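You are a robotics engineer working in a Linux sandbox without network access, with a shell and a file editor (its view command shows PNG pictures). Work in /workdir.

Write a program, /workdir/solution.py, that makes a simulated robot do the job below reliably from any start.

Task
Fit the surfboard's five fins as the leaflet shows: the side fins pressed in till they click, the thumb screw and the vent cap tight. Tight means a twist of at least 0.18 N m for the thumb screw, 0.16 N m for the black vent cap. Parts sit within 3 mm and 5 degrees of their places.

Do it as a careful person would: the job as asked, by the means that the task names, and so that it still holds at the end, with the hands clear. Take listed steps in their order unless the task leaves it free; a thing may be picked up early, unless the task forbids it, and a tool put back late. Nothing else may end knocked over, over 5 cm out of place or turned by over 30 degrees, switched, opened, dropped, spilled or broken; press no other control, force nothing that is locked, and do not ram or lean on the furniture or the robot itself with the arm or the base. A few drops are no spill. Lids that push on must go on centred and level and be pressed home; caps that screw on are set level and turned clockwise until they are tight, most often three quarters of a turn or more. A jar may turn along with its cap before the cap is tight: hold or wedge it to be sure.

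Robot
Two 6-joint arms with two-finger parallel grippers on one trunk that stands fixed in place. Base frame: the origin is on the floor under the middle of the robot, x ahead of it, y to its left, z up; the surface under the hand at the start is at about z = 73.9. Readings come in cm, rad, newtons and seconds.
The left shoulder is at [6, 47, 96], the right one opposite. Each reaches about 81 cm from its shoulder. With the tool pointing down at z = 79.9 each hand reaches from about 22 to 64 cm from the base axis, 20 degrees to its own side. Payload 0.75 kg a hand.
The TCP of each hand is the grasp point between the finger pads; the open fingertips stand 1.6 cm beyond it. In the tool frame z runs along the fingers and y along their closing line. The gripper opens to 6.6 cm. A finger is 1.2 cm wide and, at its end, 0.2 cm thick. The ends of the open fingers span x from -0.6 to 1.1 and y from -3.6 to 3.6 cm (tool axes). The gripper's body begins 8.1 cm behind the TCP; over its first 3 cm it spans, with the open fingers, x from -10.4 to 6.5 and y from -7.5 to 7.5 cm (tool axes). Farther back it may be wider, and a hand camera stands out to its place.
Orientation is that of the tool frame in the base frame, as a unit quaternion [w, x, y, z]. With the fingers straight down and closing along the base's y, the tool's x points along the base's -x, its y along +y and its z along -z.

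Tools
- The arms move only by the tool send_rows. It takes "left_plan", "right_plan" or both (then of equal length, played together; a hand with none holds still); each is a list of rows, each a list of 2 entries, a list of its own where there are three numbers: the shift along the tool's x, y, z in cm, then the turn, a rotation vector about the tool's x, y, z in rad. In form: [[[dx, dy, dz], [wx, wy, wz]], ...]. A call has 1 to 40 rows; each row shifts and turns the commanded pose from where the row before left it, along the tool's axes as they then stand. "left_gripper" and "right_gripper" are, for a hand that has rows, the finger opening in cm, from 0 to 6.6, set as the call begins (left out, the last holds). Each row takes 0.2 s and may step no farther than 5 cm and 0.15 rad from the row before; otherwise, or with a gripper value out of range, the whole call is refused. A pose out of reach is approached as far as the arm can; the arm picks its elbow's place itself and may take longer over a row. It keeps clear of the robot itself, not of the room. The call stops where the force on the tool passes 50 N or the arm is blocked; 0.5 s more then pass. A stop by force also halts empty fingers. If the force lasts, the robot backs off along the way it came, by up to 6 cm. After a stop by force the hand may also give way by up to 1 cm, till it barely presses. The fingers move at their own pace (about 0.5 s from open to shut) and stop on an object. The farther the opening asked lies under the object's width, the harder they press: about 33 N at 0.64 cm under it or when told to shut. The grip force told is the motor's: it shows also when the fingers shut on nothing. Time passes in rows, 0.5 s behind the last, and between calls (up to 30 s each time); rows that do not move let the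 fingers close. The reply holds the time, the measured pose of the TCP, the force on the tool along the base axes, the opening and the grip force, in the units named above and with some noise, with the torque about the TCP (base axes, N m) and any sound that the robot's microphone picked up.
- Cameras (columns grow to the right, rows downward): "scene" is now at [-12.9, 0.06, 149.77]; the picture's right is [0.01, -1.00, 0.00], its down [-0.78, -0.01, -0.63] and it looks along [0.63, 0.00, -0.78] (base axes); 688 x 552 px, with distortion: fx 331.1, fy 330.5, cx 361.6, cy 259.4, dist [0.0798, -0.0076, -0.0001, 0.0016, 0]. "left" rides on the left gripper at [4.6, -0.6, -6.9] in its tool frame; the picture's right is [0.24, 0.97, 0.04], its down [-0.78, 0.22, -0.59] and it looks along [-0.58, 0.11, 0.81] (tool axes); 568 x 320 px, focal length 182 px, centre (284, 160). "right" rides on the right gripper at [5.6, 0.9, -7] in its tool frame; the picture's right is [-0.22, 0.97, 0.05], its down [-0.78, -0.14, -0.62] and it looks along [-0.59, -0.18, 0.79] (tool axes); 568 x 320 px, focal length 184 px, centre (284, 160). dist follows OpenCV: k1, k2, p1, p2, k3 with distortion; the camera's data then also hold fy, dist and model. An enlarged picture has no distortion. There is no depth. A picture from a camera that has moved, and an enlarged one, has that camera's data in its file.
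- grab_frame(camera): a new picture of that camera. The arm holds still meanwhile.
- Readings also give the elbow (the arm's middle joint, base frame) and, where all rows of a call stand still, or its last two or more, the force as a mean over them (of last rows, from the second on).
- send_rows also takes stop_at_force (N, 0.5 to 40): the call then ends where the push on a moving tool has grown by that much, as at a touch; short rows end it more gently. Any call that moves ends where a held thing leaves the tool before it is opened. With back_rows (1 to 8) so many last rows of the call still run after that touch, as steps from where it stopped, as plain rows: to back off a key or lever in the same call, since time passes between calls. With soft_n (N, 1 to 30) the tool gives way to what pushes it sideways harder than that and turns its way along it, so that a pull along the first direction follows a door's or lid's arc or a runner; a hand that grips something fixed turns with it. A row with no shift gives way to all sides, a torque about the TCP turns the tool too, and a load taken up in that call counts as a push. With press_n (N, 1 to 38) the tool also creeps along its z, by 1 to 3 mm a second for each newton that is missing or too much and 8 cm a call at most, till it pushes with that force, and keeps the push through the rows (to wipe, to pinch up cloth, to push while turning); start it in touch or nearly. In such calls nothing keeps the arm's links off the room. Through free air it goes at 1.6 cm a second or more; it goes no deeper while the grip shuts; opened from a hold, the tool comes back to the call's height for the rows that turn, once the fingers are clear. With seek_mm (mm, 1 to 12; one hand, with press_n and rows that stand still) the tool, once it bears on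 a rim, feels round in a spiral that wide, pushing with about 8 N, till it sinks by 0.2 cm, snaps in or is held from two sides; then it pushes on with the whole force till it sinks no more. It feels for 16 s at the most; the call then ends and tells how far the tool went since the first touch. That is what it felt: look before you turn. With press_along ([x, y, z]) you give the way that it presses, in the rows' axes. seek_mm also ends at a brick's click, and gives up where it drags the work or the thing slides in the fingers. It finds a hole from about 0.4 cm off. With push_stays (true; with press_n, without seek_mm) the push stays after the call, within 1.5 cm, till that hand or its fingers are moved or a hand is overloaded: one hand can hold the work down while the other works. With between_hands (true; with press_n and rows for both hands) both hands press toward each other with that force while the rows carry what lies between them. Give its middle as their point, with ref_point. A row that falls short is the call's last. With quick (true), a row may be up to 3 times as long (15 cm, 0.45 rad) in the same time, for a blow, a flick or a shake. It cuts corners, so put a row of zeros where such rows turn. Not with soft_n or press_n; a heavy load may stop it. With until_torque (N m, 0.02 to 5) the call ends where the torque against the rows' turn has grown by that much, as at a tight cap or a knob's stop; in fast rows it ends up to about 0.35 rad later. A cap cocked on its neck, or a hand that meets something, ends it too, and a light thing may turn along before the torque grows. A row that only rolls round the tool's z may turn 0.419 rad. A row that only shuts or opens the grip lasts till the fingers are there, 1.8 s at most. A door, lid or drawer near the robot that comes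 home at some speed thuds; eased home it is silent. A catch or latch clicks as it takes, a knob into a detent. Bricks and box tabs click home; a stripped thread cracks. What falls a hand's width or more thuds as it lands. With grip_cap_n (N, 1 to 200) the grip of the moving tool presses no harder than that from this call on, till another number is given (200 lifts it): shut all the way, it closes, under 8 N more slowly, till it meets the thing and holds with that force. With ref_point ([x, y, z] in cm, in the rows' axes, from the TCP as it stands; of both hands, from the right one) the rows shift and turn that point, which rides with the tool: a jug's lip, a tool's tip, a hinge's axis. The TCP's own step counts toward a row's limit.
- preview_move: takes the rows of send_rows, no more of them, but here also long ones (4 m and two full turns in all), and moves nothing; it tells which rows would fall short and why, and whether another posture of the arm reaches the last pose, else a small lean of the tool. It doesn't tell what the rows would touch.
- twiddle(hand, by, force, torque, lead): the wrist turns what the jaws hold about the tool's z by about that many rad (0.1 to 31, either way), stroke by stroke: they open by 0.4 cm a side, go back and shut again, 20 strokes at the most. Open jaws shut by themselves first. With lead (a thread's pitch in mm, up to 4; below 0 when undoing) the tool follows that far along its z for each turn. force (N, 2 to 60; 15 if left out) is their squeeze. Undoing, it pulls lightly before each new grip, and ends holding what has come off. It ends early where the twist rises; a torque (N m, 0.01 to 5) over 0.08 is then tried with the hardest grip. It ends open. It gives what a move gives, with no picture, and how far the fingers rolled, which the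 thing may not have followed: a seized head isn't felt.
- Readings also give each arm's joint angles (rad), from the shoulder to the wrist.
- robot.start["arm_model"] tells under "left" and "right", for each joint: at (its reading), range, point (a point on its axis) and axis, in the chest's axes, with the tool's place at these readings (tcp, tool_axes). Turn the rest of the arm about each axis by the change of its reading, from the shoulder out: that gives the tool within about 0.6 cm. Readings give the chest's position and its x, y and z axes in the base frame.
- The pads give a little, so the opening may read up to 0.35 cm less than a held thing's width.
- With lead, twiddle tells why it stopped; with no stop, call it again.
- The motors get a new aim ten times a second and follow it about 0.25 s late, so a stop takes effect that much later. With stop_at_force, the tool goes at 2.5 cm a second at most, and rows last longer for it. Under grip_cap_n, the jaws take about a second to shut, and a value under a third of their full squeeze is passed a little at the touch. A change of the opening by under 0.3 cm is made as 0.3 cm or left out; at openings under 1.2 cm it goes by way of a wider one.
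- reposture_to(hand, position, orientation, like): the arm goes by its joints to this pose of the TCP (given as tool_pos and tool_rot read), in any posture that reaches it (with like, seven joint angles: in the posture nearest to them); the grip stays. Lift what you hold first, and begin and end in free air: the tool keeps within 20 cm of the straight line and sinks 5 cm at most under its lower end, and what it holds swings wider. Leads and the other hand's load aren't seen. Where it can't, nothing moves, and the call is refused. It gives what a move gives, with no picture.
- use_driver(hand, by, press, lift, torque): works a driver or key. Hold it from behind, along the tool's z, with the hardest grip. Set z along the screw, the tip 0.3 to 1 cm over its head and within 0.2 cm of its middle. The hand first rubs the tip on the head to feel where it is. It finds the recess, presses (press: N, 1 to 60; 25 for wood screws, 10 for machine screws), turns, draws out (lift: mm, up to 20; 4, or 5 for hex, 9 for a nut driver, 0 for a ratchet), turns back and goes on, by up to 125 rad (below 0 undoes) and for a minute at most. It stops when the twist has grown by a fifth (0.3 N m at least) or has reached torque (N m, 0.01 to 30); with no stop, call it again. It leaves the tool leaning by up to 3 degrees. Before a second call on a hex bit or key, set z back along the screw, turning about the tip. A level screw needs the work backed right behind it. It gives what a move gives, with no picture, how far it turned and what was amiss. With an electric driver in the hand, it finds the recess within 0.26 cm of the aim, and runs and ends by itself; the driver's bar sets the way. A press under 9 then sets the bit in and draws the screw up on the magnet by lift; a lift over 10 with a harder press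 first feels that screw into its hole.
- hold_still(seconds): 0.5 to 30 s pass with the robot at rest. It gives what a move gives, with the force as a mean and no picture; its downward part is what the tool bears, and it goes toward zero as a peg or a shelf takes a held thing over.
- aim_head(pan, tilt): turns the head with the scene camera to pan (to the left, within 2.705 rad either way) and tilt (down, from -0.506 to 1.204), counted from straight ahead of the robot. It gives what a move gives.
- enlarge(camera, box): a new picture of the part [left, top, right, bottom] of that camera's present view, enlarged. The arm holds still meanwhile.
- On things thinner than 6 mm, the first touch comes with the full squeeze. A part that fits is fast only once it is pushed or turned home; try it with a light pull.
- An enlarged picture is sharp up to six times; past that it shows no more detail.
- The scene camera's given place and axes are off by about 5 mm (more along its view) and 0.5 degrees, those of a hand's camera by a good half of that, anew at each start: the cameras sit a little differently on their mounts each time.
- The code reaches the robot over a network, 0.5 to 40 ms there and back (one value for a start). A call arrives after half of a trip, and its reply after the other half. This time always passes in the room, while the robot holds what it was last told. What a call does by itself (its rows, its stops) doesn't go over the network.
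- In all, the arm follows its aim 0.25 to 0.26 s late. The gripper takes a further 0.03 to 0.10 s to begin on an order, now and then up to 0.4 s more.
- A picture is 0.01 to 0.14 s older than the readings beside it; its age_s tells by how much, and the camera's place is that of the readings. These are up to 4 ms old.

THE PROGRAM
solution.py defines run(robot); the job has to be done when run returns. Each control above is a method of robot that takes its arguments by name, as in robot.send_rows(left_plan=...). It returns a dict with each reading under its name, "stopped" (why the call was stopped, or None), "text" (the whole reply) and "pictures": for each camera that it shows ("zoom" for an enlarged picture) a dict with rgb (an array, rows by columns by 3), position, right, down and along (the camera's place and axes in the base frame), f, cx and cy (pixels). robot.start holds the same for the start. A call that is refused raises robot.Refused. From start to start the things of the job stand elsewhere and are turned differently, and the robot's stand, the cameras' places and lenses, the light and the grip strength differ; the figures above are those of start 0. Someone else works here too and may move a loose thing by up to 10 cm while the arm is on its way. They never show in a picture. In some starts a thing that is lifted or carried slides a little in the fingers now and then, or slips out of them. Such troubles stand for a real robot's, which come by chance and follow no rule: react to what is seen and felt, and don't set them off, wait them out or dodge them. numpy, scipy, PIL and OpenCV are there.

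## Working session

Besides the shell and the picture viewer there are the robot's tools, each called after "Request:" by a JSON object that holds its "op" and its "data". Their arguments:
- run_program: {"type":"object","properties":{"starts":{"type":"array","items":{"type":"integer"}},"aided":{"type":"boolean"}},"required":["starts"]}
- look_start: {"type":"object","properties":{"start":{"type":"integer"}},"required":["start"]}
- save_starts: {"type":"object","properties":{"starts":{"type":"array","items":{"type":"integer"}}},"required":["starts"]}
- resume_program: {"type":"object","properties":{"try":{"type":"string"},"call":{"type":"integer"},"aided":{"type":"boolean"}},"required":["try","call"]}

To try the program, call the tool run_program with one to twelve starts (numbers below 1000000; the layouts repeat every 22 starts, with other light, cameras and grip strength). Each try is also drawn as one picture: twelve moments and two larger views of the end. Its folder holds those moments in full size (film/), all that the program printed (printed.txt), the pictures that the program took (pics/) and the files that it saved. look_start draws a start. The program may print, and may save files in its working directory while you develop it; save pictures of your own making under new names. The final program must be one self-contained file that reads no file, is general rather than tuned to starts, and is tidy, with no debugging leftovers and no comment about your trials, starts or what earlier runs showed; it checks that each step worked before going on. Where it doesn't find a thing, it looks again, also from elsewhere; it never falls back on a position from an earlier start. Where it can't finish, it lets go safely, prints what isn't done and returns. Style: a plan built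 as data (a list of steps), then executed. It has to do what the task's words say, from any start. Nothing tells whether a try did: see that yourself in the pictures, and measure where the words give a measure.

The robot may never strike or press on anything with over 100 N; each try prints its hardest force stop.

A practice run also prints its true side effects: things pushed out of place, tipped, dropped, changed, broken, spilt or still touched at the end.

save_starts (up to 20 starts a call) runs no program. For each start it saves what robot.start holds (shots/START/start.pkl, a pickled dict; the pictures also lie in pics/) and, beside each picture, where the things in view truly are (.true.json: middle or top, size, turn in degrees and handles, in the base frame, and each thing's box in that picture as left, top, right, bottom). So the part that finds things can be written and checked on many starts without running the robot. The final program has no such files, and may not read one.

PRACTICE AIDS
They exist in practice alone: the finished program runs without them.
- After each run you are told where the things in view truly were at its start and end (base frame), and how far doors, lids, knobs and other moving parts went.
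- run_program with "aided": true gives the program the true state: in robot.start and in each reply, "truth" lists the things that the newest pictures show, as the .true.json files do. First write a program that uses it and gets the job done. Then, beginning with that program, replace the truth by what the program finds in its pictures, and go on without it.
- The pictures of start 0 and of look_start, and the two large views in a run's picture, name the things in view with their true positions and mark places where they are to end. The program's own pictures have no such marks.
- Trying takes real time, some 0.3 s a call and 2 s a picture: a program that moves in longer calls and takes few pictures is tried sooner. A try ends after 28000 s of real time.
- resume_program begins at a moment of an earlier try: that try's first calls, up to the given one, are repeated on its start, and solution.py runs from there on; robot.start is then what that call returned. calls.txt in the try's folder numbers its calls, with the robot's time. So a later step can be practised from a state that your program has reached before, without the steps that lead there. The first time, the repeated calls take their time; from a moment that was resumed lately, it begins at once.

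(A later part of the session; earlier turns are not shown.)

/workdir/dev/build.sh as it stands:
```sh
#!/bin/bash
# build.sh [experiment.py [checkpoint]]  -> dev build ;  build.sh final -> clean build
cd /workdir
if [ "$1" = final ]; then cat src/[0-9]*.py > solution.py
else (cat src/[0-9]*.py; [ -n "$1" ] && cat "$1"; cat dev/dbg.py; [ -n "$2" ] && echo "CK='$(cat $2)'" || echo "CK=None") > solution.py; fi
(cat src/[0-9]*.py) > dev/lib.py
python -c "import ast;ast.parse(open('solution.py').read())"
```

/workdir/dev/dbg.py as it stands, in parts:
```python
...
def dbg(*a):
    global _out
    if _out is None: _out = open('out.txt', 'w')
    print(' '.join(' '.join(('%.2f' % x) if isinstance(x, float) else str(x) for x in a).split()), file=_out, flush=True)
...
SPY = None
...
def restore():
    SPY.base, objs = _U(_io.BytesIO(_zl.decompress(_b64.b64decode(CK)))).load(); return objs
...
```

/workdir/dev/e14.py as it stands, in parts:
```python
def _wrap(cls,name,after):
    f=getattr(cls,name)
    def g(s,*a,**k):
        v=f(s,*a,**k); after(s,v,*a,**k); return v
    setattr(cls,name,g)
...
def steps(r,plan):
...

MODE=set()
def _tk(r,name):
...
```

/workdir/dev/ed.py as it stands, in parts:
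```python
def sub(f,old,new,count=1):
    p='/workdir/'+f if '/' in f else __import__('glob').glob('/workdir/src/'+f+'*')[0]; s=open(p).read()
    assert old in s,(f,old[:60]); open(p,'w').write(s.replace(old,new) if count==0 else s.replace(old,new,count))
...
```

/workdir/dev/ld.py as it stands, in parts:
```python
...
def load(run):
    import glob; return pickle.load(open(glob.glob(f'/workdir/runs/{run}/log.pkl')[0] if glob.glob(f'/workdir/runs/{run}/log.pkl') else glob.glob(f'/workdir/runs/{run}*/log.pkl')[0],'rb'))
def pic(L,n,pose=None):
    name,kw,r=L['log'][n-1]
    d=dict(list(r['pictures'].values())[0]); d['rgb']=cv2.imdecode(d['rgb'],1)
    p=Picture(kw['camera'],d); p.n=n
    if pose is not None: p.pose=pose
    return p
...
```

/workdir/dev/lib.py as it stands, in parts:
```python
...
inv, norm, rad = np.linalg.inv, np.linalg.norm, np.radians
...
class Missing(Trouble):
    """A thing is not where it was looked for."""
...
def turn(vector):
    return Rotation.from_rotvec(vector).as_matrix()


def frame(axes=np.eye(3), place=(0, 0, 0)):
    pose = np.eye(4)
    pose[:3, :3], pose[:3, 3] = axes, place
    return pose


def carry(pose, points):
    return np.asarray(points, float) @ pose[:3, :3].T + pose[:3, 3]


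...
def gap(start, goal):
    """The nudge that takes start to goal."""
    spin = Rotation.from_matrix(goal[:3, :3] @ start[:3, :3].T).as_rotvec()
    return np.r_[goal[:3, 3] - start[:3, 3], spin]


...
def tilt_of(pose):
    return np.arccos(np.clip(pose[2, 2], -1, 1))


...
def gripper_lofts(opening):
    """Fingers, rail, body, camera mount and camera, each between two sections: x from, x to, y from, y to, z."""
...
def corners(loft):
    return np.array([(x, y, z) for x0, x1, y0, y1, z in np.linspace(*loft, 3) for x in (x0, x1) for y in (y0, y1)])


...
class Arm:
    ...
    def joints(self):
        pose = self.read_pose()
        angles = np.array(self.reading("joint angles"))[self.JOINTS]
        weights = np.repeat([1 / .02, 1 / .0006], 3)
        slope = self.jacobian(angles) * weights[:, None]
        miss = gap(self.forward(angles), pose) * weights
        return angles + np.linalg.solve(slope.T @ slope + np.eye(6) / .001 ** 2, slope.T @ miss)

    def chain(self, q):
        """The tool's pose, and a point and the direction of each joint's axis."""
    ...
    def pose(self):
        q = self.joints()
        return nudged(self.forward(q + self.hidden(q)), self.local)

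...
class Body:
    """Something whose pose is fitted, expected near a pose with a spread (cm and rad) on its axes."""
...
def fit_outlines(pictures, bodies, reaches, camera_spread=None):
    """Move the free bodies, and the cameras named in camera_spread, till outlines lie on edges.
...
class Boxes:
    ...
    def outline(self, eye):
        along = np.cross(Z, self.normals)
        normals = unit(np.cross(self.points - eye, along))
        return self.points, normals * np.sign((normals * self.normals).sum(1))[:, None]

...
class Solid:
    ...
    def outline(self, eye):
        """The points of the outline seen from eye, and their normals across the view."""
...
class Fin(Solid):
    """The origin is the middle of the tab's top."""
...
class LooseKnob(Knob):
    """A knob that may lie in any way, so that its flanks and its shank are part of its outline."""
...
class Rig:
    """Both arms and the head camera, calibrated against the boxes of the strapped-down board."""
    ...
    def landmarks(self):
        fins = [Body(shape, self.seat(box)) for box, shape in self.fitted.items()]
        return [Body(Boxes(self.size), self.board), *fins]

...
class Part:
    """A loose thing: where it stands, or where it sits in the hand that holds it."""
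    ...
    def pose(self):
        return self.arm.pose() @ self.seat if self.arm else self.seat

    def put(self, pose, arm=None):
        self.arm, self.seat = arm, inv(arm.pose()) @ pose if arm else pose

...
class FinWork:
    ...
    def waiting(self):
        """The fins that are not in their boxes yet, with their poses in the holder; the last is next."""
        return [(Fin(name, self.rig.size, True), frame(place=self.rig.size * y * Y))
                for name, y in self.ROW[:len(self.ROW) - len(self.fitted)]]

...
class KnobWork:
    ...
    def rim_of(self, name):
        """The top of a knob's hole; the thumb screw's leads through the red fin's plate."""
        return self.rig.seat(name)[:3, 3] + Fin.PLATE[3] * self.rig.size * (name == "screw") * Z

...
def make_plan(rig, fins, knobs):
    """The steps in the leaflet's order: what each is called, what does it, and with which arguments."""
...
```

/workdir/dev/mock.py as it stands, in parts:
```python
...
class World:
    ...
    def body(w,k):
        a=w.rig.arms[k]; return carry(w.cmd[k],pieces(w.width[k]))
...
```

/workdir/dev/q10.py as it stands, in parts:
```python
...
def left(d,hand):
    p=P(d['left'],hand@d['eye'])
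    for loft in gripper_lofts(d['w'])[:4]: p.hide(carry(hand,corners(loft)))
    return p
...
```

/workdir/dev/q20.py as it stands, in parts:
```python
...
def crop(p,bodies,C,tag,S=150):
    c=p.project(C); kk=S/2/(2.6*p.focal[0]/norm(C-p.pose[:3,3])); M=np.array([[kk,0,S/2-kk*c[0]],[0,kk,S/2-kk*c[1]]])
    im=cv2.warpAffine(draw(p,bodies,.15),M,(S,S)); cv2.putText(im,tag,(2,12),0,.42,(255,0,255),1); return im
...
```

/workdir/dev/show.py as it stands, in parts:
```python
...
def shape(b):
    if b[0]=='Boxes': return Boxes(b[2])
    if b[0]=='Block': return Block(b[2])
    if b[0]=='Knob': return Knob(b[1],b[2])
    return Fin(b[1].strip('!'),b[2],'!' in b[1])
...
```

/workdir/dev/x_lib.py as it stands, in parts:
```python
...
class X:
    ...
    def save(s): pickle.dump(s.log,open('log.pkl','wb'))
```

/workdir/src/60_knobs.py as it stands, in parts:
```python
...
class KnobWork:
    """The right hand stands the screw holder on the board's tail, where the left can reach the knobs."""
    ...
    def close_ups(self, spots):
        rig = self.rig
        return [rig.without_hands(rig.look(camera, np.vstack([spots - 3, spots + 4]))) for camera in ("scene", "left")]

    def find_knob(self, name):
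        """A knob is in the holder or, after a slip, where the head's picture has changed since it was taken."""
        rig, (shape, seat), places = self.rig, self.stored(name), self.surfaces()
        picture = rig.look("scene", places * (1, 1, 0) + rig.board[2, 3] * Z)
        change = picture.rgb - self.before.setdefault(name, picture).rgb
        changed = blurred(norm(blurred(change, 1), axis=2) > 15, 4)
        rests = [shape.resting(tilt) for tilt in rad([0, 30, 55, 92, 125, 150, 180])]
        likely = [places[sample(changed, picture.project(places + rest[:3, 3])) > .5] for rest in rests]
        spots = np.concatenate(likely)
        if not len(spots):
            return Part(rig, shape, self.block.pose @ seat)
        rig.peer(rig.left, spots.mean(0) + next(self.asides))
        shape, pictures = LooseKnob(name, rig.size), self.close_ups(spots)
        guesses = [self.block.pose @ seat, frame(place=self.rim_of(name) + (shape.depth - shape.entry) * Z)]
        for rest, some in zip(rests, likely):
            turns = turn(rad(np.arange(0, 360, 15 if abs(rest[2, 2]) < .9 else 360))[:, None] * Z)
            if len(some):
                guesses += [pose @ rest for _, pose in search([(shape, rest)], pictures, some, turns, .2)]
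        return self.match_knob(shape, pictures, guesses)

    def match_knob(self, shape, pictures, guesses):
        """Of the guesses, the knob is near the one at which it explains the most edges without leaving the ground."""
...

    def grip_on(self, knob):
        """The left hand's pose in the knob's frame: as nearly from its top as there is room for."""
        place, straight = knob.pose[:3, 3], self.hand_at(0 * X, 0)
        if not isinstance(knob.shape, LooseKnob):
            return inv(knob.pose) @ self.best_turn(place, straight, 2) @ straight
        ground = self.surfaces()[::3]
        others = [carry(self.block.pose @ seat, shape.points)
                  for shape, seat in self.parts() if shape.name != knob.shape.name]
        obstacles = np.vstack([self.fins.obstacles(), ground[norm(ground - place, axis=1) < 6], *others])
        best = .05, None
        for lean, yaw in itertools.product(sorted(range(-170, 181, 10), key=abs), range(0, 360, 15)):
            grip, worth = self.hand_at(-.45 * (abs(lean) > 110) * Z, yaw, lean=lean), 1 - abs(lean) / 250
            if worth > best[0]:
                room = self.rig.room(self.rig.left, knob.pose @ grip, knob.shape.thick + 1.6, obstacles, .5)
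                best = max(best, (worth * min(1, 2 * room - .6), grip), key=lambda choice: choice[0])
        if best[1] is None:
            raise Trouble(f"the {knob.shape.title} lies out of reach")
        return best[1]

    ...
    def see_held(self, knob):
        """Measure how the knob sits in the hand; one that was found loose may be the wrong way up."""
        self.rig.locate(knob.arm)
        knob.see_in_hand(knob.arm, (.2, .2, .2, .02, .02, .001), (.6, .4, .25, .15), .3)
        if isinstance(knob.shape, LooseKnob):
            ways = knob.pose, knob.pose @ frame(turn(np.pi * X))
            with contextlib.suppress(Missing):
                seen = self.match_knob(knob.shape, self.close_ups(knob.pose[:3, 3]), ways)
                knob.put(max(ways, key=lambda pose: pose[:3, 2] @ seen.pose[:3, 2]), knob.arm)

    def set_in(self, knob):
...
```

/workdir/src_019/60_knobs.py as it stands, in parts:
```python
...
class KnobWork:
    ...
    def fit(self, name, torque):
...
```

Request:
{"op": "run_program", "data": {"starts": [147]}}

```text
start 147: the program ran to its end; ended at 1559 s after 1042 calls; force stops 0; side effects: none; picture: runs/060_start147/film.png
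truly, at the start (base frame, cm): red centre fin middle [62.3, -9.8, 82.3], turned -102.0 degrees; orange fin middle [38.6, -6.8, 81.3], turned -102.0 degrees; orange fin middle [44.3, -8.0, 81.3], turned -102.0 degrees; yellow fin middle [50.1, -9.0, 80.0], turned -102.0 degrees; yellow fin middle [55.7, -10.2, 80.0], turned -102.0 degrees; thumb screw middle [43.0, -26.0, 76.6], turned 43.0 degrees; black vent cap middle [48.3, -23.8, 76.6], turned -30.0 degrees; screw holder middle [45.7, -24.9, 75.3], turned -68.0 degrees; fin holder middle [50.3, -8.0, 75.4], turned -102.0 degrees
truly, at the end (base frame, cm): red centre fin middle [55.0, 18.5, 88.5], turned -93.0 degrees; orange fin middle [41.2, 34.1, 87.5], turned -93.0 degrees; orange fin middle [70.3, 32.7, 87.5], turned -93.0 degrees; yellow fin middle [44.3, 21.6, 86.2], turned -93.0 degrees; yellow fin middle [66.0, 20.6, 86.2], turned -93.0 degrees; thumb screw middle [55.5, 27.4, 83.4], turned -51.0 degrees; black vent cap middle [56.1, 40.4, 83.1], turned -64.0 degrees; screw holder middle [46.0, -24.9, 75.3], turned -68.0 degrees
DONE
```

```bash
cd /workdir/dev && grep TROUBLE ../runs/060_start147/out.txt; ls ../runs/060_start147 | grep thumb; cat > mk15.py <<'E'
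from ld import *
import sys,base64,glob
run='060_start147'; L=load(run)
ck=glob.glob(f'/workdir/runs/{run}/ck_*set_the_thumb*')[0]; n0=int(ck.split('ck_')[1].split('_')[0])
name,kw,r=L['log'][n0+1]; print(name,kw)
jpg=base64.b64encode(list(r['pictures'].values())[0]['rgb'].tobytes()).decode()
src=open('e14.py').read().split('MODE=set()')[0]
src+='''
JPG=%r
CASE=%r
_wrap(KnobWork,'match_knob',lambda k,knob,*a: dbg('MATCH #%%d'%%SPY.n,knob.pose[:3,3],'tilt',np.degrees(tilt_of(knob.pose))))
_wrap(KnobWork,'grip_on',lambda k,g,knob: dbg('GRIP swing',np.degrees(np.arctan2(g[2,0],-g[2,2])),'lean',180-np.degrees(tilt_of(knob.pose@g))))
def run(robot):
    from types import SimpleNamespace as NS
    r,w,k,first=restore(); r.link.state.update(robot.start)
    for a in r.arms.values(): a.command=a.joints()
    k.before['screw']=NS(rgb=cv2.imdecode(np.frombuffer(_b64.b64decode(JPG),np.uint8),1).astype(np.float32))
    if CASE=='held':
        knob=Part(r,LooseKnob('screw',r.size),None); knob.put(frame(place=carry(r.left.pose(),k.HOLD)),r.left); r.carried=knob
    if CASE=='beside':
        k.waiting.remove('screw'); k.height=k.rim_of('screw')[2]+1.1; first+=1
    steps(r,make_plan(r,w,k)[first:9])
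'''%(jpg,sys.argv[1])
open('e15.py','w').write(src)
import subprocess; subprocess.run(['/workdir/dev/build.sh','dev/e15.py',ck])
E
python mk15.py fallen
```

```text
ck_168_set_the_thumb_screw_in.bin
ck_222_tighten_the_thumb_scre.bin
enlarge {'camera': 'scene', 'box': [141, 175, 411, 392]}
```

Request:
{"op": "resume_program", "data": {"try": "056_start147", "call": 187}}

```text
start 147: the program ran to its end; ended at 548 s after 152 calls; force stops 0; side effects: none; picture: runs/061_start147/film.png
truly, at the start (base frame, cm): red centre fin middle [62.3, -9.8, 82.3], turned -102.0 degrees; orange fin middle [38.6, -6.8, 81.3], turned -102.0 degrees; orange fin middle [44.3, -8.0, 81.3], turned -102.0 degrees; yellow fin middle [50.1, -9.0, 80.0], turned -102.0 degrees; yellow fin middle [55.7, -10.2, 80.0], turned -102.0 degrees; thumb screw middle [43.0, -26.0, 76.6], turned 43.0 degrees; black vent cap middle [48.3, -23.8, 76.6], turned -30.0 degrees; screw holder middle [45.7, -24.9, 75.3], turned -68.0 degrees; fin holder middle [50.3, -8.0, 75.4], turned -102.0 degrees
truly, at the end (base frame, cm): red centre fin middle [55.0, 18.5, 88.5], turned -93.0 degrees; orange fin middle [38.6, -6.8, 81.3], turned -102.0 degrees; orange fin middle [44.3, -8.0, 81.3], turned -102.0 degrees; yellow fin middle [50.1, -9.0, 80.0], turned -102.0 degrees; yellow fin middle [55.8, -10.2, 80.0], turned -102.0 degrees; thumb screw middle [100.9, 21.4, 75.2], turned 24.0 degrees; black vent cap middle [46.3, 17.6, 85.4], turned 32.0 degrees
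set the thumb screw in: the thumb screw is not to be seen where it was
set the thumb screw in: the thumb screw has to be taken anew from its top
set the thumb screw in: something has slipped out of the left hand
set the thumb screw in: the thumb screw is not to be seen where it fell
set the thumb screw in: the thumb screw is not to be seen where it fell
set the thumb screw in: the thumb screw is not to be seen where it fell
IndexError: list index out of range
```

```bash
cd /workdir/dev && grep -v "^#[0-9]* f" ../runs/061_start147/out.txt | cut -c1-150; python mk15.py held
```

```text
STEP #0 set the thumb screw in
MATCH #5 [55.08 45.78 84.48] tilt 57.08
GRIP swing -20.00 lean 36.04
TROUBLE #10 the thumb screw is not to be seen where it was ['insert', 'pick', 'see_knob', 'measure']
MATCH #24 [45.34 15.6 86.95] tilt 126.96
GRIP swing -90.00 lean 36.90
take #47 screw left [0.22 0.04 1.36][-56.9 -89.9 57. ] 2.26
sink screw False 0.10
TROUBLE #60 the thumb screw has to be taken anew from its top ['insert']
MATCH #75 [47.79 30.44 84.71] tilt 54.93
GRIP swing -30.00 lean 26.07
take #103 screw left [0.2 0.08 1.26][ 179.9 -30. -179.8] 2.26
#105 send_rows ['stopped in row 6 (left hand): the held thing left the tool; the commanded pose is now the measured one']
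TROUBLE #105 something has slipped out of the left hand ['insert', 'set_in', 'travel', 'move', 'follow', 'drive']
TROUBLE #118 the thumb screw is not to be seen where it fell ['insert', 'pick', 'find_knob', 'g', 'match_knob']
TROUBLE #131 the thumb screw is not to be seen where it fell ['insert', 'pick', 'find_knob', 'g', 'match_knob']
TROUBLE #144 the thumb screw is not to be seen where it fell ['insert', 'pick', 'find_knob', 'g', 'match_knob']
Traceback (most recent call last): File "solution.py", line 2090, in run try: _run(SPY) ~~~~^^^^^ File "solution.py", line 2040, in run steps(r,make_p
cpu 78.14
enlarge {'camera': 'scene', 'box': [141, 175, 411, 392]}
```

Request:
{"op": "resume_program", "data": {"try": "056_start147", "call": 223}}

```text
start 147: the program ran to its end; ended at 1253 s after 550 calls; force stops 0; side effects: none; picture: runs/062_start147/film.png
truly, at the start (base frame, cm): red centre fin middle [62.3, -9.8, 82.3], turned -102.0 degrees; orange fin middle [38.6, -6.8, 81.3], turned -102.0 degrees; orange fin middle [44.3, -8.0, 81.3], turned -102.0 degrees; yellow fin middle [50.1, -9.0, 80.0], turned -102.0 degrees; yellow fin middle [55.7, -10.2, 80.0], turned -102.0 degrees; thumb screw middle [43.0, -26.0, 76.6], turned 43.0 degrees; black vent cap middle [48.3, -23.8, 76.6], turned -30.0 degrees; screw holder middle [45.7, -24.9, 75.3], turned -68.0 degrees; fin holder middle [50.3, -8.0, 75.4], turned -102.0 degrees
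truly, at the end (base frame, cm): red centre fin middle [55.0, 18.6, 88.5], turned -93.0 degrees; orange fin middle [38.6, -6.8, 81.3], turned -102.0 degrees; orange fin middle [44.3, -8.0, 81.3], turned -102.0 degrees; yellow fin middle [50.1, -9.0, 80.0], turned -102.0 degrees; yellow fin middle [55.8, -10.2, 80.0], turned -102.0 degrees; thumb screw middle [55.5, 27.4, 83.4], turned 144.0 degrees; black vent cap middle [46.2, 18.9, 85.4], turned 35.0 degrees
tighten the thumb screw: the thumb screw is not to be seen in its hole
tighten the thumb screw: the thumb screw is not held from its top
tighten the thumb screw: the thumb screw has to be taken anew from its top
tighten the thumb screw: the thumb screw has to be taken anew from its top
tighten the thumb screw: the thumb screw has to be taken anew from its top
DONE
```

```bash
cd /workdir/dev && grep -v "^#[0-9]* f" ../runs/062_start147/out.txt | cut -c1-150; python mk15.py beside
```

```text
STEP #0 set the thumb screw in
held #10 screw slid [-0.03 0.05 0.04][-0. -0. -0.1] local [-0.13 -0. 0. ] 41 [0.41 0.5 ] [0.55 0.38]
sink screw True 0.93
sink screw False 1.25
STEP #34 tighten the thumb screw
TROUBLE #39 the thumb screw is not to be seen in its hole ['tighten', 'see_set', 'measure']
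MATCH #54 [53.96 27.56 84.43] tilt 30.54
GRIP swing -30.00 lean 7.22
take #76 screw left [0.2 0.04 1.22][-162.6 -28.8 171.5] 2.29
held #88 screw slid [ 0.43 -0.03 -0.21][ 0.2 -23.4 -0.1] local [-0.11 -0.01 0.05] 41 [0.2 0.38] [0.39 0.47]
MATCH #90 [54.53 28.03 86.74] tilt 154.71
TROUBLE #90 the thumb screw is not held from its top ['tighten', 'keep_set', 'insert', 'set_in']
sink screw False -0.09
TROUBLE #106 the thumb screw has to be taken anew from its top ['tighten', 'keep_set', 'insert']
MATCH #120 [47.1 28.7 83.88] tilt 177.90
GRIP swing -140.00 lean 38.50
take #142 screw left [-0.12 -0.05 1.62][ 52.6 -27.3 -30.7] 2.26
sink screw False 0.20
TROUBLE #155 the thumb screw has to be taken anew from its top ['tighten', 'keep_set', 'insert']
MATCH #169 [47.67 29.44 84.48] tilt 94.83
GRIP swing -50.00 lean 44.71
take #191 screw left [0.31 0.02 1.28][ 179.9 -49.7 -179.9] 2.26
sink screw False 0.14
TROUBLE #205 the thumb screw has to be taken anew from its top ['tighten', 'keep_set', 'insert']
MATCH #220 [47.66 30.33 84.66] tilt 55.50
GRIP swing -30.00 lean 26.68
take #244 screw left [ 0.28 -0.01 1.18][ 179.4 -30.1 -179.9] 2.26
held #257 screw slid [ 0.12 0.02 -0.28][0.1 0.2 0. ] local [-0.11 -0.03 0.05] 41 [0.57 0.43] [0.65 0.45]
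sink screw True 0.88
sink screw False 0.91
take #290 screw left [ 0.25 -0.06 1.22][-40.3 0. 179.9] 2.22
stroke 5.72 [ 0.26 -0.04 1.16] h 1.99
take #302 screw left [ 0.26 -0.06 1.17][-40.1 0.1 179.9] 2.22
stroke 5.73 [ 0.25 -0.05 1.08] h 1.93
take #315 screw left [ 0.23 -0.04 1.3 ][ -40.8 -0.1 -179.9] 2.22
stroke 5.70 [ 0.27 -0.01 1.21] h 1.86
take #333 screw left [ 0.24 -0.06 1.15][ -39.6 -0.2 -179.8] 2.22
stroke 5.72 [ 0.29 -0.04 1.04] h 1.79
take #346 screw left [ 0.22 -0.05 1.23][ -40.1 -0.1 -179.9] 2.22
stroke 5.72 [ 0.24 -0.05 1.15] h 1.70
take #363 screw left [ 0.3 -0.03 1.13][ -40.3 0.2 -180. ] 2.22
stroke 5.71 [ 0.3 -0.04 1.1 ] h 1.64
take #376 screw left [ 0.24 -0.05 1.2 ][ -40.1 0.1 -179.8] 2.22
#379 send_rows ['stopped in row 15 (left hand): the torque grew by the amount asked; the commanded pose is now the measured one']
stroke 5.69 [ 0.23 -0.04 1.13] h 1.57 6 10 9 6 13 15 10 17 8 17 13 14 14 16 15 12 18 11 16 14 19 18 17 17 16 15 17 16 18 15 16 21
take #424 screw left [ 0.24 -0.06 0.69][-38.6 0.3 179.9] 2.26
stroke 0.96 [ 0.23 -0.04 0.76] h 1.50 16 16 15 20 16 22 16 20 21 17 21 19 18 21 22 23 20 22 20 23 19 23 25 26 22 26 29 25 24 24 32 27 25 30 25 31 26 2
take #499 screw left [ 0.11 -0.07 0.81][ -39.6 -0.1 -179.8] 2.26
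stroke 0.68 [ 0.22 -0.07 0.83] h 1.49 25 30 35 33 30 32 30 33 31 34 32 34 33 37 34 38 31 35 34 34 34 36 32 37 37 35 39 36 36 37 40 36 36 39 34 36 37 3
DONE
cpu 67.39
enlarge {'camera': 'scene', 'box': [141, 175, 411, 392]}
```

Request:
{"op": "resume_program", "data": {"try": "056_start147", "call": 260}}

```text
start 147: the program ran to its end; ended at 1305 s after 560 calls; force stops 0; side effects: none; picture: runs/063_start147/film.png
truly, at the start (base frame, cm): red centre fin middle [62.3, -9.8, 82.3], turned -102.0 degrees; orange fin middle [38.6, -6.8, 81.3], turned -102.0 degrees; orange fin middle [44.3, -8.0, 81.3], turned -102.0 degrees; yellow fin middle [50.1, -9.0, 80.0], turned -102.0 degrees; yellow fin middle [55.7, -10.2, 80.0], turned -102.0 degrees; thumb screw middle [43.0, -26.0, 76.6], turned 43.0 degrees; black vent cap middle [48.3, -23.8, 76.6], turned -30.0 degrees; screw holder middle [45.7, -24.9, 75.3], turned -68.0 degrees; fin holder middle [50.3, -8.0, 75.4], turned -102.0 degrees
truly, at the end (base frame, cm): red centre fin middle [55.0, 18.5, 88.5], turned -93.0 degrees; orange fin middle [38.6, -6.8, 81.3], turned -102.0 degrees; orange fin middle [44.3, -8.0, 81.3], turned -102.0 degrees; yellow fin middle [50.1, -9.0, 80.0], turned -102.0 degrees; yellow fin middle [55.8, -10.2, 80.0], turned -102.0 degrees; thumb screw middle [55.5, 27.4, 83.4], turned -127.0 degrees; black vent cap middle [47.0, 19.9, 85.4], turned 36.0 degrees
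tighten the thumb screw: the left hand does not hold the thumb screw
tighten the thumb screw: the thumb screw is not to be seen where it was
tighten the thumb screw: the thumb screw has to be taken anew from its top
tighten the thumb screw: the thumb screw has to be taken anew from its top
tighten the thumb screw: the thumb screw has to be taken anew from its top
DONE
```

```bash
cd /workdir/dev && grep -v "^#[0-9]* f" ../runs/063_start147/out.txt | cut -c1-150; ./build.sh final
```

```text
STEP #0 tighten the thumb screw
MATCH #6 [45.36 19.04 86.72] tilt 28.67
GRIP swing 0.00 lean 28.67
TROUBLE #29 the left hand does not hold the thumb screw ['tighten', 'keep_set', 'insert', 'pick', 'g', 'clasp', 'check_hold']
MATCH #43 [53.5 27.58 84.56] tilt 52.35
GRIP swing -30.00 lean 22.46
TROUBLE #48 the thumb screw is not to be seen where it was ['tighten', 'keep_set', 'insert', 'pick', 'see_knob', 'measure']
MATCH #63 [53.54 27.67 84.52] tilt 53.43
GRIP swing -50.00 lean 3.42
take #86 screw left [ 0.11 -0.11 1.5 ][-179.3 -49.7 179.1] 2.26
sink screw False 0.67
TROUBLE #101 the thumb screw has to be taken anew from its top ['tighten', 'keep_set', 'insert']
MATCH #115 [47.72 29.78 83.87] tilt 179.40
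GRIP swing -140.00 lean 39.41
take #143 screw left [-0.18 -0.12 1.64][113.5 18.6 -36.2] 2.26
sink screw False 0.07
TROUBLE #155 the thumb screw has to be taken anew from its top ['tighten', 'keep_set', 'insert']
MATCH #169 [47.4 29.73 84.45] tilt 90.62
GRIP swing 50.00 lean 41.36
take #187 screw left [0.24 0.05 1.29][ 0.2 -49.7 179.8] 2.22
sink screw False 0.08
TROUBLE #200 the thumb screw has to be taken anew from its top ['tighten', 'keep_set', 'insert']
MATCH #214 [48.19 29.75 84.53] tilt 58.44
GRIP swing -30.00 lean 29.19
take #239 screw left [ 0.1 -0.17 1.37][-179.7 -30. 179.6] 2.22
held #248 screw slid [ 0.14 0.19 -0.19][-0.2 -0.1 0.1] local [-0.26 0.08 0.02] 1 [0.77 0.48] [0.77 0.48]
sink screw True 0.92
sink screw False 0.94
take #276 screw left [ 0.18 -0.06 1.17][ -40.4 0.2 -179.9] 2.22
stroke 5.71 [ 0.24 -0.04 1.17] h 2.01
take #293 screw left [ 0.11 -0.06 1.28][ -40.4 -0.2 -179.9] 2.22
stroke 5.71 [ 0.18 -0.03 1.18] h 2.01
take #307 screw left [ 0.22 -0.08 1.25][ -39.8 0.1 -179.9] 2.22
stroke 5.72 [ 0.24 -0.05 1.17] h 1.92
take #322 screw left [ 0.22 -0.07 1.21][ -40.2 0. -180. ] 2.22
stroke 5.71 [ 0.24 -0.04 1.14] h 1.83
take #339 screw left [ 0.14 -0.08 1.25][-39.5 -0.2 179.9] 2.22
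stroke 5.73 [ 0.15 -0.02 1.16] h 1.76
take #359 screw left [ 0.15 -0.06 1.21][ -39.8 0.1 -179.9] 2.22
stroke 5.72 [ 0.14 -0.04 1.11] h 1.72
take #372 screw left [ 0.19 -0.05 1.23][ -39.6 -0.1 -179.9] 2.22
stroke 5.72 [ 0.21 -0.04 1.15] h 1.63
take #387 screw left [ 0.22 -0.05 1.25][ -39.6 -0. -179.8] 2.22
#389 send_rows ['stopped in row 38 (left hand): the torque grew by the amount asked; the commanded pose is now the measured one']
stroke 4.57 [0.21 0.04 1.19] h 1.59 11 9 12 10 8 9 9 11 15 12 13 13 10 16 14 15 19 15 14 20 15 19 14 16 16 21 17 16 19 22 22 17 21 19 20 20 18 23 19 1
take #462 screw left [ 0.08 -0.05 0.75][ -39.7 -0.2 -180. ] 2.26
stroke 0.98 [ 0.01 -0.06 0.76] h 1.51 24 27 21 26 24 24 23 28 22 30 21 23 25 26 25 29 27 28 28 25 25 27 29 26 29 31 27 32 28 26 26 38 28 29 31 34 32 3
take #537 screw left [ 0.25 -0.07 0.76][-40.2 0.1 179.7] 2.26
stroke 0.20 [ 0.25 -0.08 0.75] h 1.53 26 37 36 40 36 38 35 39 39 35 37 38 34 40 36 44 36 43
DONE
cpu 50.23
```

```bash
cd /workdir/dev && cat q20.py | cut -c1-260; ls /tmp/knobcases.pkl q21.py; cat q21.py | cut -c1-260; ls ../runs/05[23]_*/log.pkl | wc -l; ls -la ../runs/06[123]_*/log.pkl
```

```text
from ld import *
import re,glob,sys,time
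def cases(runs):
    for d in sorted(sum((glob.glob('../runs/%s_start*'%a) for a in runs),[])):
        run=d.split('/')[-1]; t=open(d+'/out.txt').read(); L=None; seen=[]
        for m in re.finditer(r'FOUND #(\d+) LooseKnob',t):
            L=L or load(run); n=int(m[1]); name='vent' if 'set the vent' in t[:m.start()] else 'screw'
            F=[f for f in L['fits'] if f['n']==n]
            T=[x for x in L['log'][n][2].get('truth') or [] if ('thumb' if name=='screw' else 'cap') in x['name']]
            if not T or any(norm(np.array(T[0]['centre'])-s)<.25 for s in seen): continue
            seen.append(np.array(T[0]['centre']))
            yield run,L,n,name,F,T[0]
def crop(p,bodies,C,tag,S=150):
    c=p.project(C); kk=S/2/(2.6*p.focal[0]/norm(C-p.pose[:3,3])); M=np.array([[kk,0,S/2-kk*c[0]],[0,kk,S/2-kk*c[1]]])
    im=cv2.warpAffine(draw(p,bodies,.15),M,(S,S)); cv2.putText(im,tag,(2,12),0,.42,(255,0,255),1); return im
if __name__=='__main__':
  ims=[]
  for run,L,n,name,F,T in cases(sys.argv[1:]):
    f=max(F,key=lambda f:np.mean(list(f['bodies'][0][6].values()))); b=f['bodies'][0]
    shape=LooseKnob(name,b[2]); tilt=np.degrees(tilt_of(b[4]))
    print(run[9:],n,name,np.array(list(b[6].values())).round(2),'tilt %d true %d'%(tilt,T['tilt']),'BAD'*bool(abs(tilt-T['tilt'])>12))
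    for k,cam,_,pose in f['pics']: ims.append(crop(pic(L,k,pose),[],np.array(T['centre']),'%s %d/%d'%(run[9:],tilt,T['tilt'])))
  save('a.png',ims,10)
q21.py
# collect the cases once
from q20 import *
import q13
out=[]
def hide(p,L,k):
    r=next(x[2] for x in L['log'][k::-1] if 'left_tool_pos' in x[2])
    for side in ('left','right'):
        if p.camera in (side,):
            w,x,y,z=r[side+'_tool_rot']; H=frame(Rotation.from_quat([x,y,z,w]).as_matrix(),r[side+'_tool_pos'])
            H=p.pose@inv(p.told)@H
            for loft in gripper_lofts(r[side+'_width'])[:4]: p.hide(carry(H,corners(loft)))
    return p
for run,L,n,name,F,T in cases(['052']):
    f=F[0]; P=[hide(pic(L,k,b),L,k) for k,cam,b,_ in f['pics']]; head=P[0].pose
    wide=[k+1 for k,(nm,kw,r) in enumerate(L['log'][:n-2]) if nm=='enlarge' and kw['camera']=='scene']
    now=wide[-1]; same=[k for k in wide if L['log'][k-1][1]['box']==L['log'][now-1][1]['box']]
    t=open('../runs/%s/out.txt'%run).read(); s0=int(re.search(r'STEP #(\d+) set the '+('thumb' if name=='screw' else 'vent'),t)[1])
    ref=next(k for k in same if k>s0)
    block=[g for g in L['fits'] if g['n']<n and g['bodies'][0][0]=='Block'][-1]['bodies'][0][4]
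    T0=[x for x in L['log'][n-2][2].get('truth') or [] if ('thumb' if name=='screw' else 'cap') in x['name']]
    out.append(dict(tag=run[2:3]+'_'+run[9:]+name[0],name=name,size=f['bodies'][0][2],board=f['bodies'][1][4],block=block,fh=None,P=P,ref=pic(L,ref,head),now=pic(L,now,head),T=(T0 or [T])[0]))
    if T0 and (T0[0]['tilt']!=T['tilt'] or T0[0]['centre']!=T['centre']): print('moving',out[-1]['tag'],T0[0]['centre'],T0[0]['tilt'],T['centre'],T['tilt'])
for run,L,d,(r,w,k) in q13.cases():
    if d['T'][0]['centre'][1]<-8: continue
    out.append(dict(tag=run[2:3]+'_'+run[9:]+d['name'][0],name=d['name'],size=r.size,board=r.board,block=k.block.pose,fh=w.holder,P=[hide(pic(L,*x),L,x[0]) for x in d['pics']],ref=pic(L,d['ref'],r.head),now=pic(L,d['now'],r.head),T=d['T'][0]))
pickle.dump(out,open('/tmp/knobcases.pkl','wb')); print(len(out))
24
-rw-r--r-- 1 agent agent  6220837 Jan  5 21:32 ../runs/061_start147/log.pkl
-rw-r--r-- 1 agent agent 10940862 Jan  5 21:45 ../runs/062_start147/log.pkl
-rw-r--r-- 1 agent agent 12114680 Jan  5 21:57 ../runs/063_start147/log.pklls: cannot access '/tmp/knobcases.pkl': No such file or directory
```

```bash
cd /workdir/dev && cat > q32.py <<'E'
from q20 import *
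def ev(f,L):
    b=f['bodies'][0]; sh=LooseKnob(b[1],b[2])
    return sum((b[6][cam]-.5)*len(sh.outline(carry(inv(b[4]),pose[:3,3]))[0]) for k,cam,_,pose in f['pics'])-20*abs(b[4][2,3]-b[3][2,3])
ims=[]
for run,n in (('062',12),('062',54),('062',90),('063',6),('063',43),('061',5)):
    L=load(run+'_start147'); F=[f for f in L['fits'] if f['n']==n]
    F.sort(key=lambda f:-ev(f,L)); a=F[0]; za=a['bodies'][0][4][:3,2]
    b=next(f for f in F if f['bodies'][0][4][:3,2]@za<-.3)
    for f in (a,b):
        B=f['bodies'][0]; print(run,n,'ev %.1f tilt %d'%(ev(f,L),np.degrees(tilt_of(B[4]))),B[4][:3,3],B[6])
        for k,cam,_,pose in f['pics']: ims.append(crop(pic(L,k,pose),[Body(LooseKnob(B[1],B[2]),B[4])],B[4][:3,3],'%s #%d %d ev%.0f'%(run,n,np.degrees(tilt_of(B[4])),ev(f,L)),250))
save('a.png',ims,4)
E
python q32.py | sed 's/np.float64//g' | cut -c1-130; (python q21.py 2>&1 | tail -3)
```

```text
062 12 ev -10.6 tilt 172 [54.235 27.649 86.787] {'scene': (0.39285714285714285), 'left': (0.48484848484848486)}
062 12 ev -21.2 tilt 1 [54.226 27.645 86.832] {'scene': (0.21621621621621623), 'left': (0.5)}
062 54 ev 22.5 tilt 30 [53.964 27.561 84.428] {'scene': (0.65), 'left': (0.7543859649122807)}
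062 54 ev 16.9 tilt 177 [53.979 27.534 84.303] {'scene': (0.6666666666666666), 'left': (0.6385542168674698)}
062 90 ev 6.9 tilt 154 [54.526 28.033 86.744] {'scene': (0.5060240963855421), 'left': (0.6097560975609756)}
062 90 ev -18.5 tilt 25 [54.533 27.77  86.874] {'scene': (0.2619047619047619), 'left': (0.5263157894736842)}
063 6 ev 18.3 tilt 28 [45.358 19.043 86.718] {'scene': (0.55), 'left': (0.7758620689655172)}
063 6 ev 6.9 tilt 145 [52.261 27.178 84.49 ] {'scene': (0.5421686746987951), 'left': (0.5662650602409639)}
063 43 ev 25.8 tilt 52 [53.497 27.584 84.558] {'scene': (0.7931034482758621), 'left': (0.6551724137931034)}
063 43 ev 25.0 tilt 179 [53.795 27.699 84.172] {'scene': (0.7261904761904762), 'left': (0.6428571428571429)}
061 5 ev 7.9 tilt 57 [55.078 45.779 84.478] {'scene': (0.5952380952380952), 'left': (0.5238095238095238)}
061 5 ev -16.0 tilt 123 [53.449 45.077 84.456] {'scene': (0.5476190476190477), 'left': (0.2891566265060241)}
50
```

View /workdir/pics/a.png

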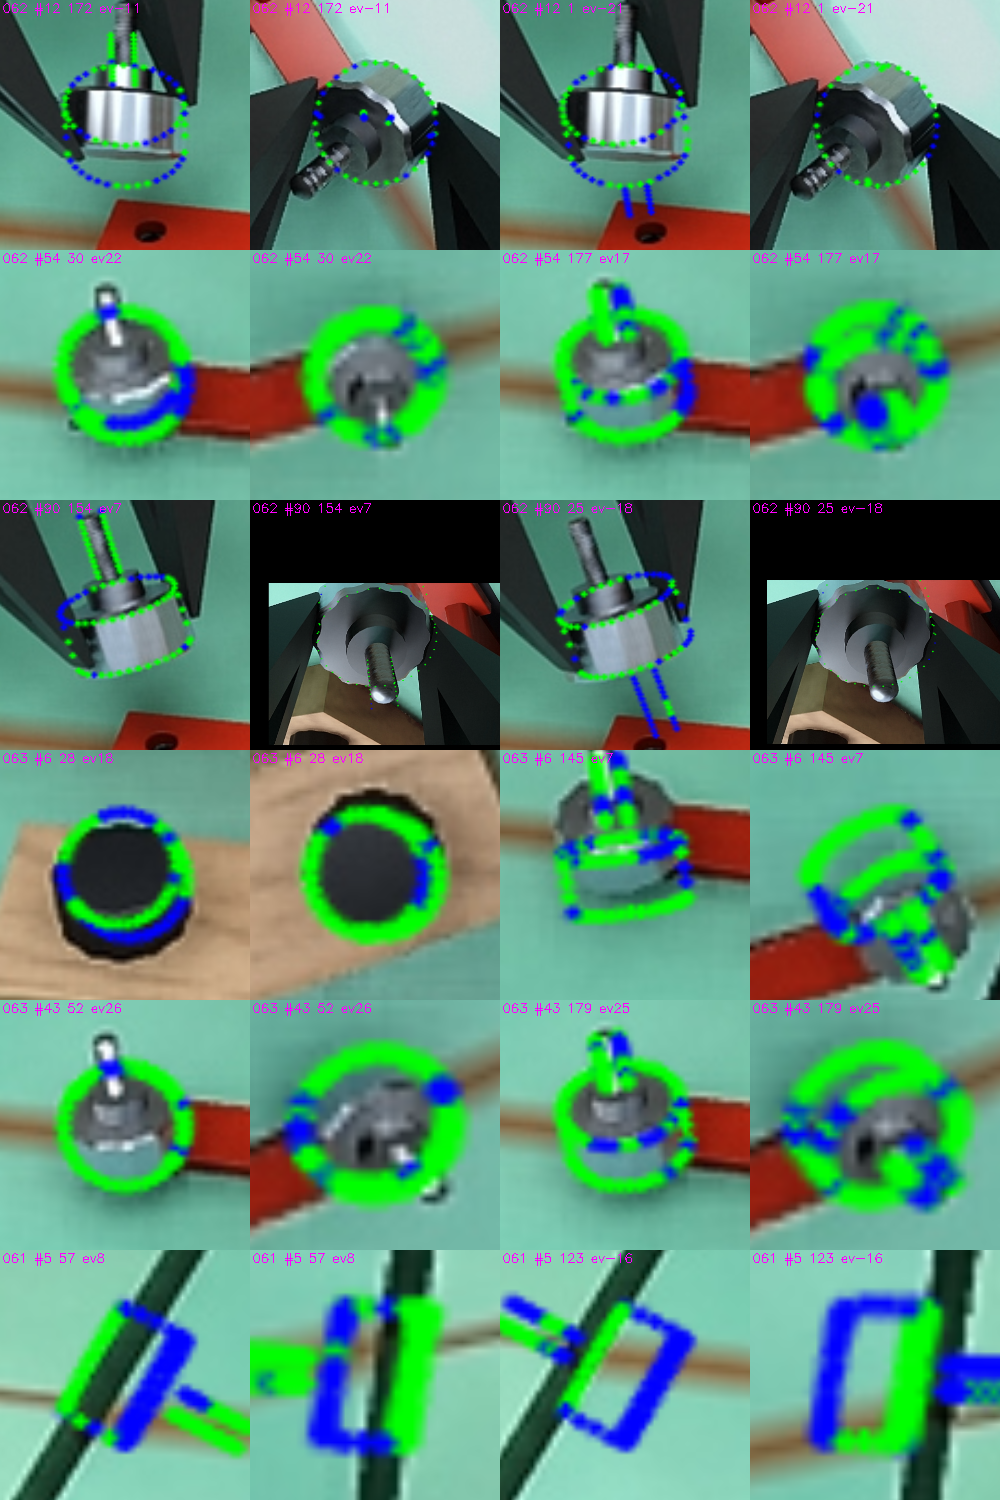

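```bash
cd /workdir/dev && cat ed.py && python q22.py | tail -12; cat > p3.py <<'E'
from ed import *
s=open('../src/60_knobs.py').read()
a=s.index('        return self.match_knob(shape, pictures, guesses)'); b=s.index('    def grip_on(self, knob):')
s=s[:a]+'''        rough = []
        for _, pose in self.fit_knob(shape, pictures, guesses):
            if all(norm(gap(pose, other)[:3]) > 1.5 for other in rough):
                rough.append(pose)
        evidence, pose = max((self.see_closely(shape, pose) for pose in rough[:3]), key=lambda fit: fit[0])
        if evidence < 5:
            raise Missing(f"the {shape.title} is not to be seen where it fell")
        return Part(rig, shape, pose)

    def fit_knob(self, shape, pictures, guesses):
        """For each guess, how many edges the knob explains near it at that height, and its pose; the best first."""
        eye, fits = pictures[1].pose, []
        for guess in guesses:
            body, pictures[1].pose = Body(shape, guess, (.3, .08)), eye
            fit_outlines(pictures, [body, *self.rig.landmarks()], (.5, .3, .15), {"left": (.15, .004)})
            counts = {each.camera: len(shape.outline(carry(inv(body.pose), each.pose[:3, 3]))[0]) for each in pictures}
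            explained = sum((body.seen[camera] - .5) * count for camera, count in counts.items())
            fits.append((explained - 20 * abs(gap(guess, body.pose)[2]), body.pose))
        return sorted(fits, key=lambda fit: -fit[0])

    def see_closely(self, shape, pose):
        """The best fit to enlarged pictures of a knob that is about there, whichever way it points."""
        turns = Rotation.from_euler("ZY", [(2.4 * k, np.arccos(1 - k / 35)) for k in range(71)]).as_matrix()
        return self.fit_knob(shape, self.close_ups(pose[:3, 3]), [pose @ frame(axes) for axes in turns])[0]

'''+s[b:]
open('../src/60_knobs.py','w').write(s)
sub('60','''            ways = knob.pose, knob.pose @ frame(turn(np.pi * X))
            with contextlib.suppress(Missing):
                seen = self.match_knob(knob.shape, self.close_ups(knob.pose[:3, 3]), ways)
                knob.put(max(ways, key=lambda pose: pose[:3, 2] @ seen.pose[:3, 2]), knob.arm)
''','''            evidence, pose = self.see_closely(knob.shape, knob.pose)
            if evidence > 0 and pose[2, 2] < 0:
                knob.put(pose, knob.arm)
''')
E
python p3.py; ./build.sh final
cat > q33.py <<'E'
from q20 import *
from types import SimpleNamespace as NS
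from multiprocessing import Pool
import copy,os
def rig(size,board):
    r=Rig.__new__(Rig); r.size,r.board=size,board; r.fitted={'centre':Fin('red',size,True)}
    r.left=NS(side='left',local=np.zeros(6),pose=lambda:frame(),eye=frame()); r.peer=lambda *a:0; r.without_hands=lambda p:p
    return r
def lying(c):
    r=rig(c['size'],c['board']); k=KnobWork(r,NS(holder=c['fh'] if c['fh'] is not None else frame(place=(0,-99,0)))); k.block=NS(pose=c['block']); k.before[c['name']]=c['ref']
    it=itertools.chain([c['now']],itertools.cycle(c['P'])); r.look=lambda *a: copy.copy(next(it)); T=c['T']; t0=time.time()
    try: kn=k.find_knob(c['name'])
    except Missing: return c['tag'],'missing',T['tilt']
    tilt=np.degrees(tilt_of(kn.pose))
    return c['tag'],'BAD' if abs(tilt-T['tilt'])>10 or norm(kn.pose[:3,3]-T['centre'])>2.2 else 'ok',T['tilt'],round(tilt),round(time.time()-t0)
def hide(p,L,k):
    r=next(x[2] for x in L['log'][k::-1] if 'left_tool_pos' in x[2])
    if p.camera=='left':
        w,x,y,z=r['left_tool_rot']; H=p.pose@inv(p.told)@frame(Rotation.from_quat([x,y,z,w]).as_matrix(),r['left_tool_pos']); hide.H=H; hide.w=r['left_width']
    for loft in gripper_lofts(hide.w)[:4]: p.hide(carry(hide.H,corners(loft)))
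    return p
def held(d):
    L=load(os.path.basename(d)); out=[]
    for m in re.finditer(r'held #(\d+) (screw|vent)',open(d+'/out.txt').read()):
        n=int(m[1]); f=next(f for f in L['fits'] if f['n']==n); b=f['bodies'][0]
        P=[hide(pic(L,k,pose),L,k) for k,cam,pose,_ in f['pics'][::-1]][::-1]
        k=KnobWork(rig(b[2],f['bodies'][1][4]),None)
        turns = Rotation.from_euler("ZY", [(2.4 * k, np.arccos(1 - k / 35)) for k in range(71)]).as_matrix()
        F=k.fit_knob(LooseKnob(b[1],b[2]),P,[b[4]@frame(a) for a in turns])
        up,down=(next(x for x in F if s*x[1][2,2]>0) for s in (1,-1))
        out.append('%s%s %.0f(%d) %.0f%s'%(d[-3:],m[2][0],up[0],np.degrees(tilt_of(up[1])),down[0],' FLIP'*int(down[0]>max(0,up[0]))))
    return out
if __name__=='__main__':
    if sys.argv[1]=='lying':
        R=Pool(6).map(lying,pickle.load(open('/tmp/knobcases.pkl','rb'))); print([r for r in R if r[1]!='ok'],len(R),np.median([abs(r[2]-r[3]) for r in R if r[1]=='ok']),max(r[-1] for r in R if r[1]=='ok'))
    else: print(*sum(Pool(6).map(held,sorted(sum((glob.glob(f'/workdir/runs/{r}_*') for r in sys.argv[1:]),[]))),[]),sep=' | ')
E
export OMP_NUM_THREADS=1; nproc; python q33.py 054 062 063
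```

```text
def sub(f,old,new,count=1):
    p='/workdir/'+f if '/' in f else __import__('glob').glob('/workdir/src/'+f+'*')[0]; s=open(p).read()
    assert old in s,(f,old[:60]); open(p,'w').write(s.replace(old,new) if count==0 else s.replace(old,new,count))
def between(f,a,b,new):
    p='/workdir/'+f if '/' in f else __import__('glob').glob('/workdir/src/'+f+'*')[0]; s=open(p).read()
    i=s.index(a); j=s.index(b,i+1) if b else len(s); open(p,'w').write(s[:i]+new+s[j:])
2_17s [0.61 0.51] tilt 149 true 93 best 0.09 alt 0.04 good 0.01 BAD
2_5v [0.98 1.  ] tilt 53 true 51 best 0.40 alt 0.38 good 0.40 
2_8s missing 180 [37.8, 36.1, 84.8]
0_5v nochange 0 [42.4, 14.0, 84.6]
0_7s missing 93 [41.7, 6.9, 75.5]
1_0s [0.52 0.71] tilt 27 true 0 best 0.15 alt 0.10 good -0.05 BAD
bad 2 of 47 margin 0.18 307s
1/workdir/dev/ld.py:23: RuntimeWarning: invalid value encountered in cast
  im=cv2.resize(p.rgb,None,fx=sc,fy=sc,interpolation=cv2.INTER_CUBIC).clip(0,255).astype(np.uint8)
multiprocessing.pool.RemoteTraceback: 
"""
Traceback (most recent call last):
  File "/workdir/dev/q33.py", line 26, in held
    P=[hide(pic(L,k,pose),L,k) for k,cam,pose,_ in f['pics'][::-1]][::-1]
       ~~~~^^^^^^^^^^^^^^^^^^^
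  File "/workdir/dev/q33.py", line 20, in hide
    for loft in gripper_lofts(hide.w)[:4]: p.hide(carry(hide.H,corners(loft)))
                              ^^^^^^
AttributeError: 'function' object has no attribute 'w'
"""

The above exception was the direct cause of the following exception:

Traceback (most recent call last):
  File "/workdir/dev/q33.py", line 36, in <module>
    else: print(*sum(Pool(6).map(held,sorted(sum((glob.glob(f'/workdir/runs/{r}_*') for r in sys.argv[1:]),[]))),[]),sep=' | ')
                     ~~~~~~~~~~~^^^^^^^^^^^^^^^^^^^^^^^^^^^^^^^^^^^^^^^^^^^^^^^^^^^^^^^^^^^^^^^^^^^^^^^^^^^^^^^^
AttributeError: 'function' object has no attribute 'w'
```

```bash
cd /workdir/dev && export OMP_NUM_THREADS=1; python q33.py lying
```

```text
[('2_16s', 'BAD', 93, 6, 44), ('2_8s', 'missing', 180), ('0_11v', 'BAD', 0, 66, 59), ('0_7s', 'missing', 93), ('0_7v', 'BAD', 180, 65, 65), ('1_0s', 'BAD', 0, 23, 67), ('1_13v', 'BAD', 0, 178, 45), ('1_16v', 'BAD', 0, 65, 64)] 50 2.0 63
```

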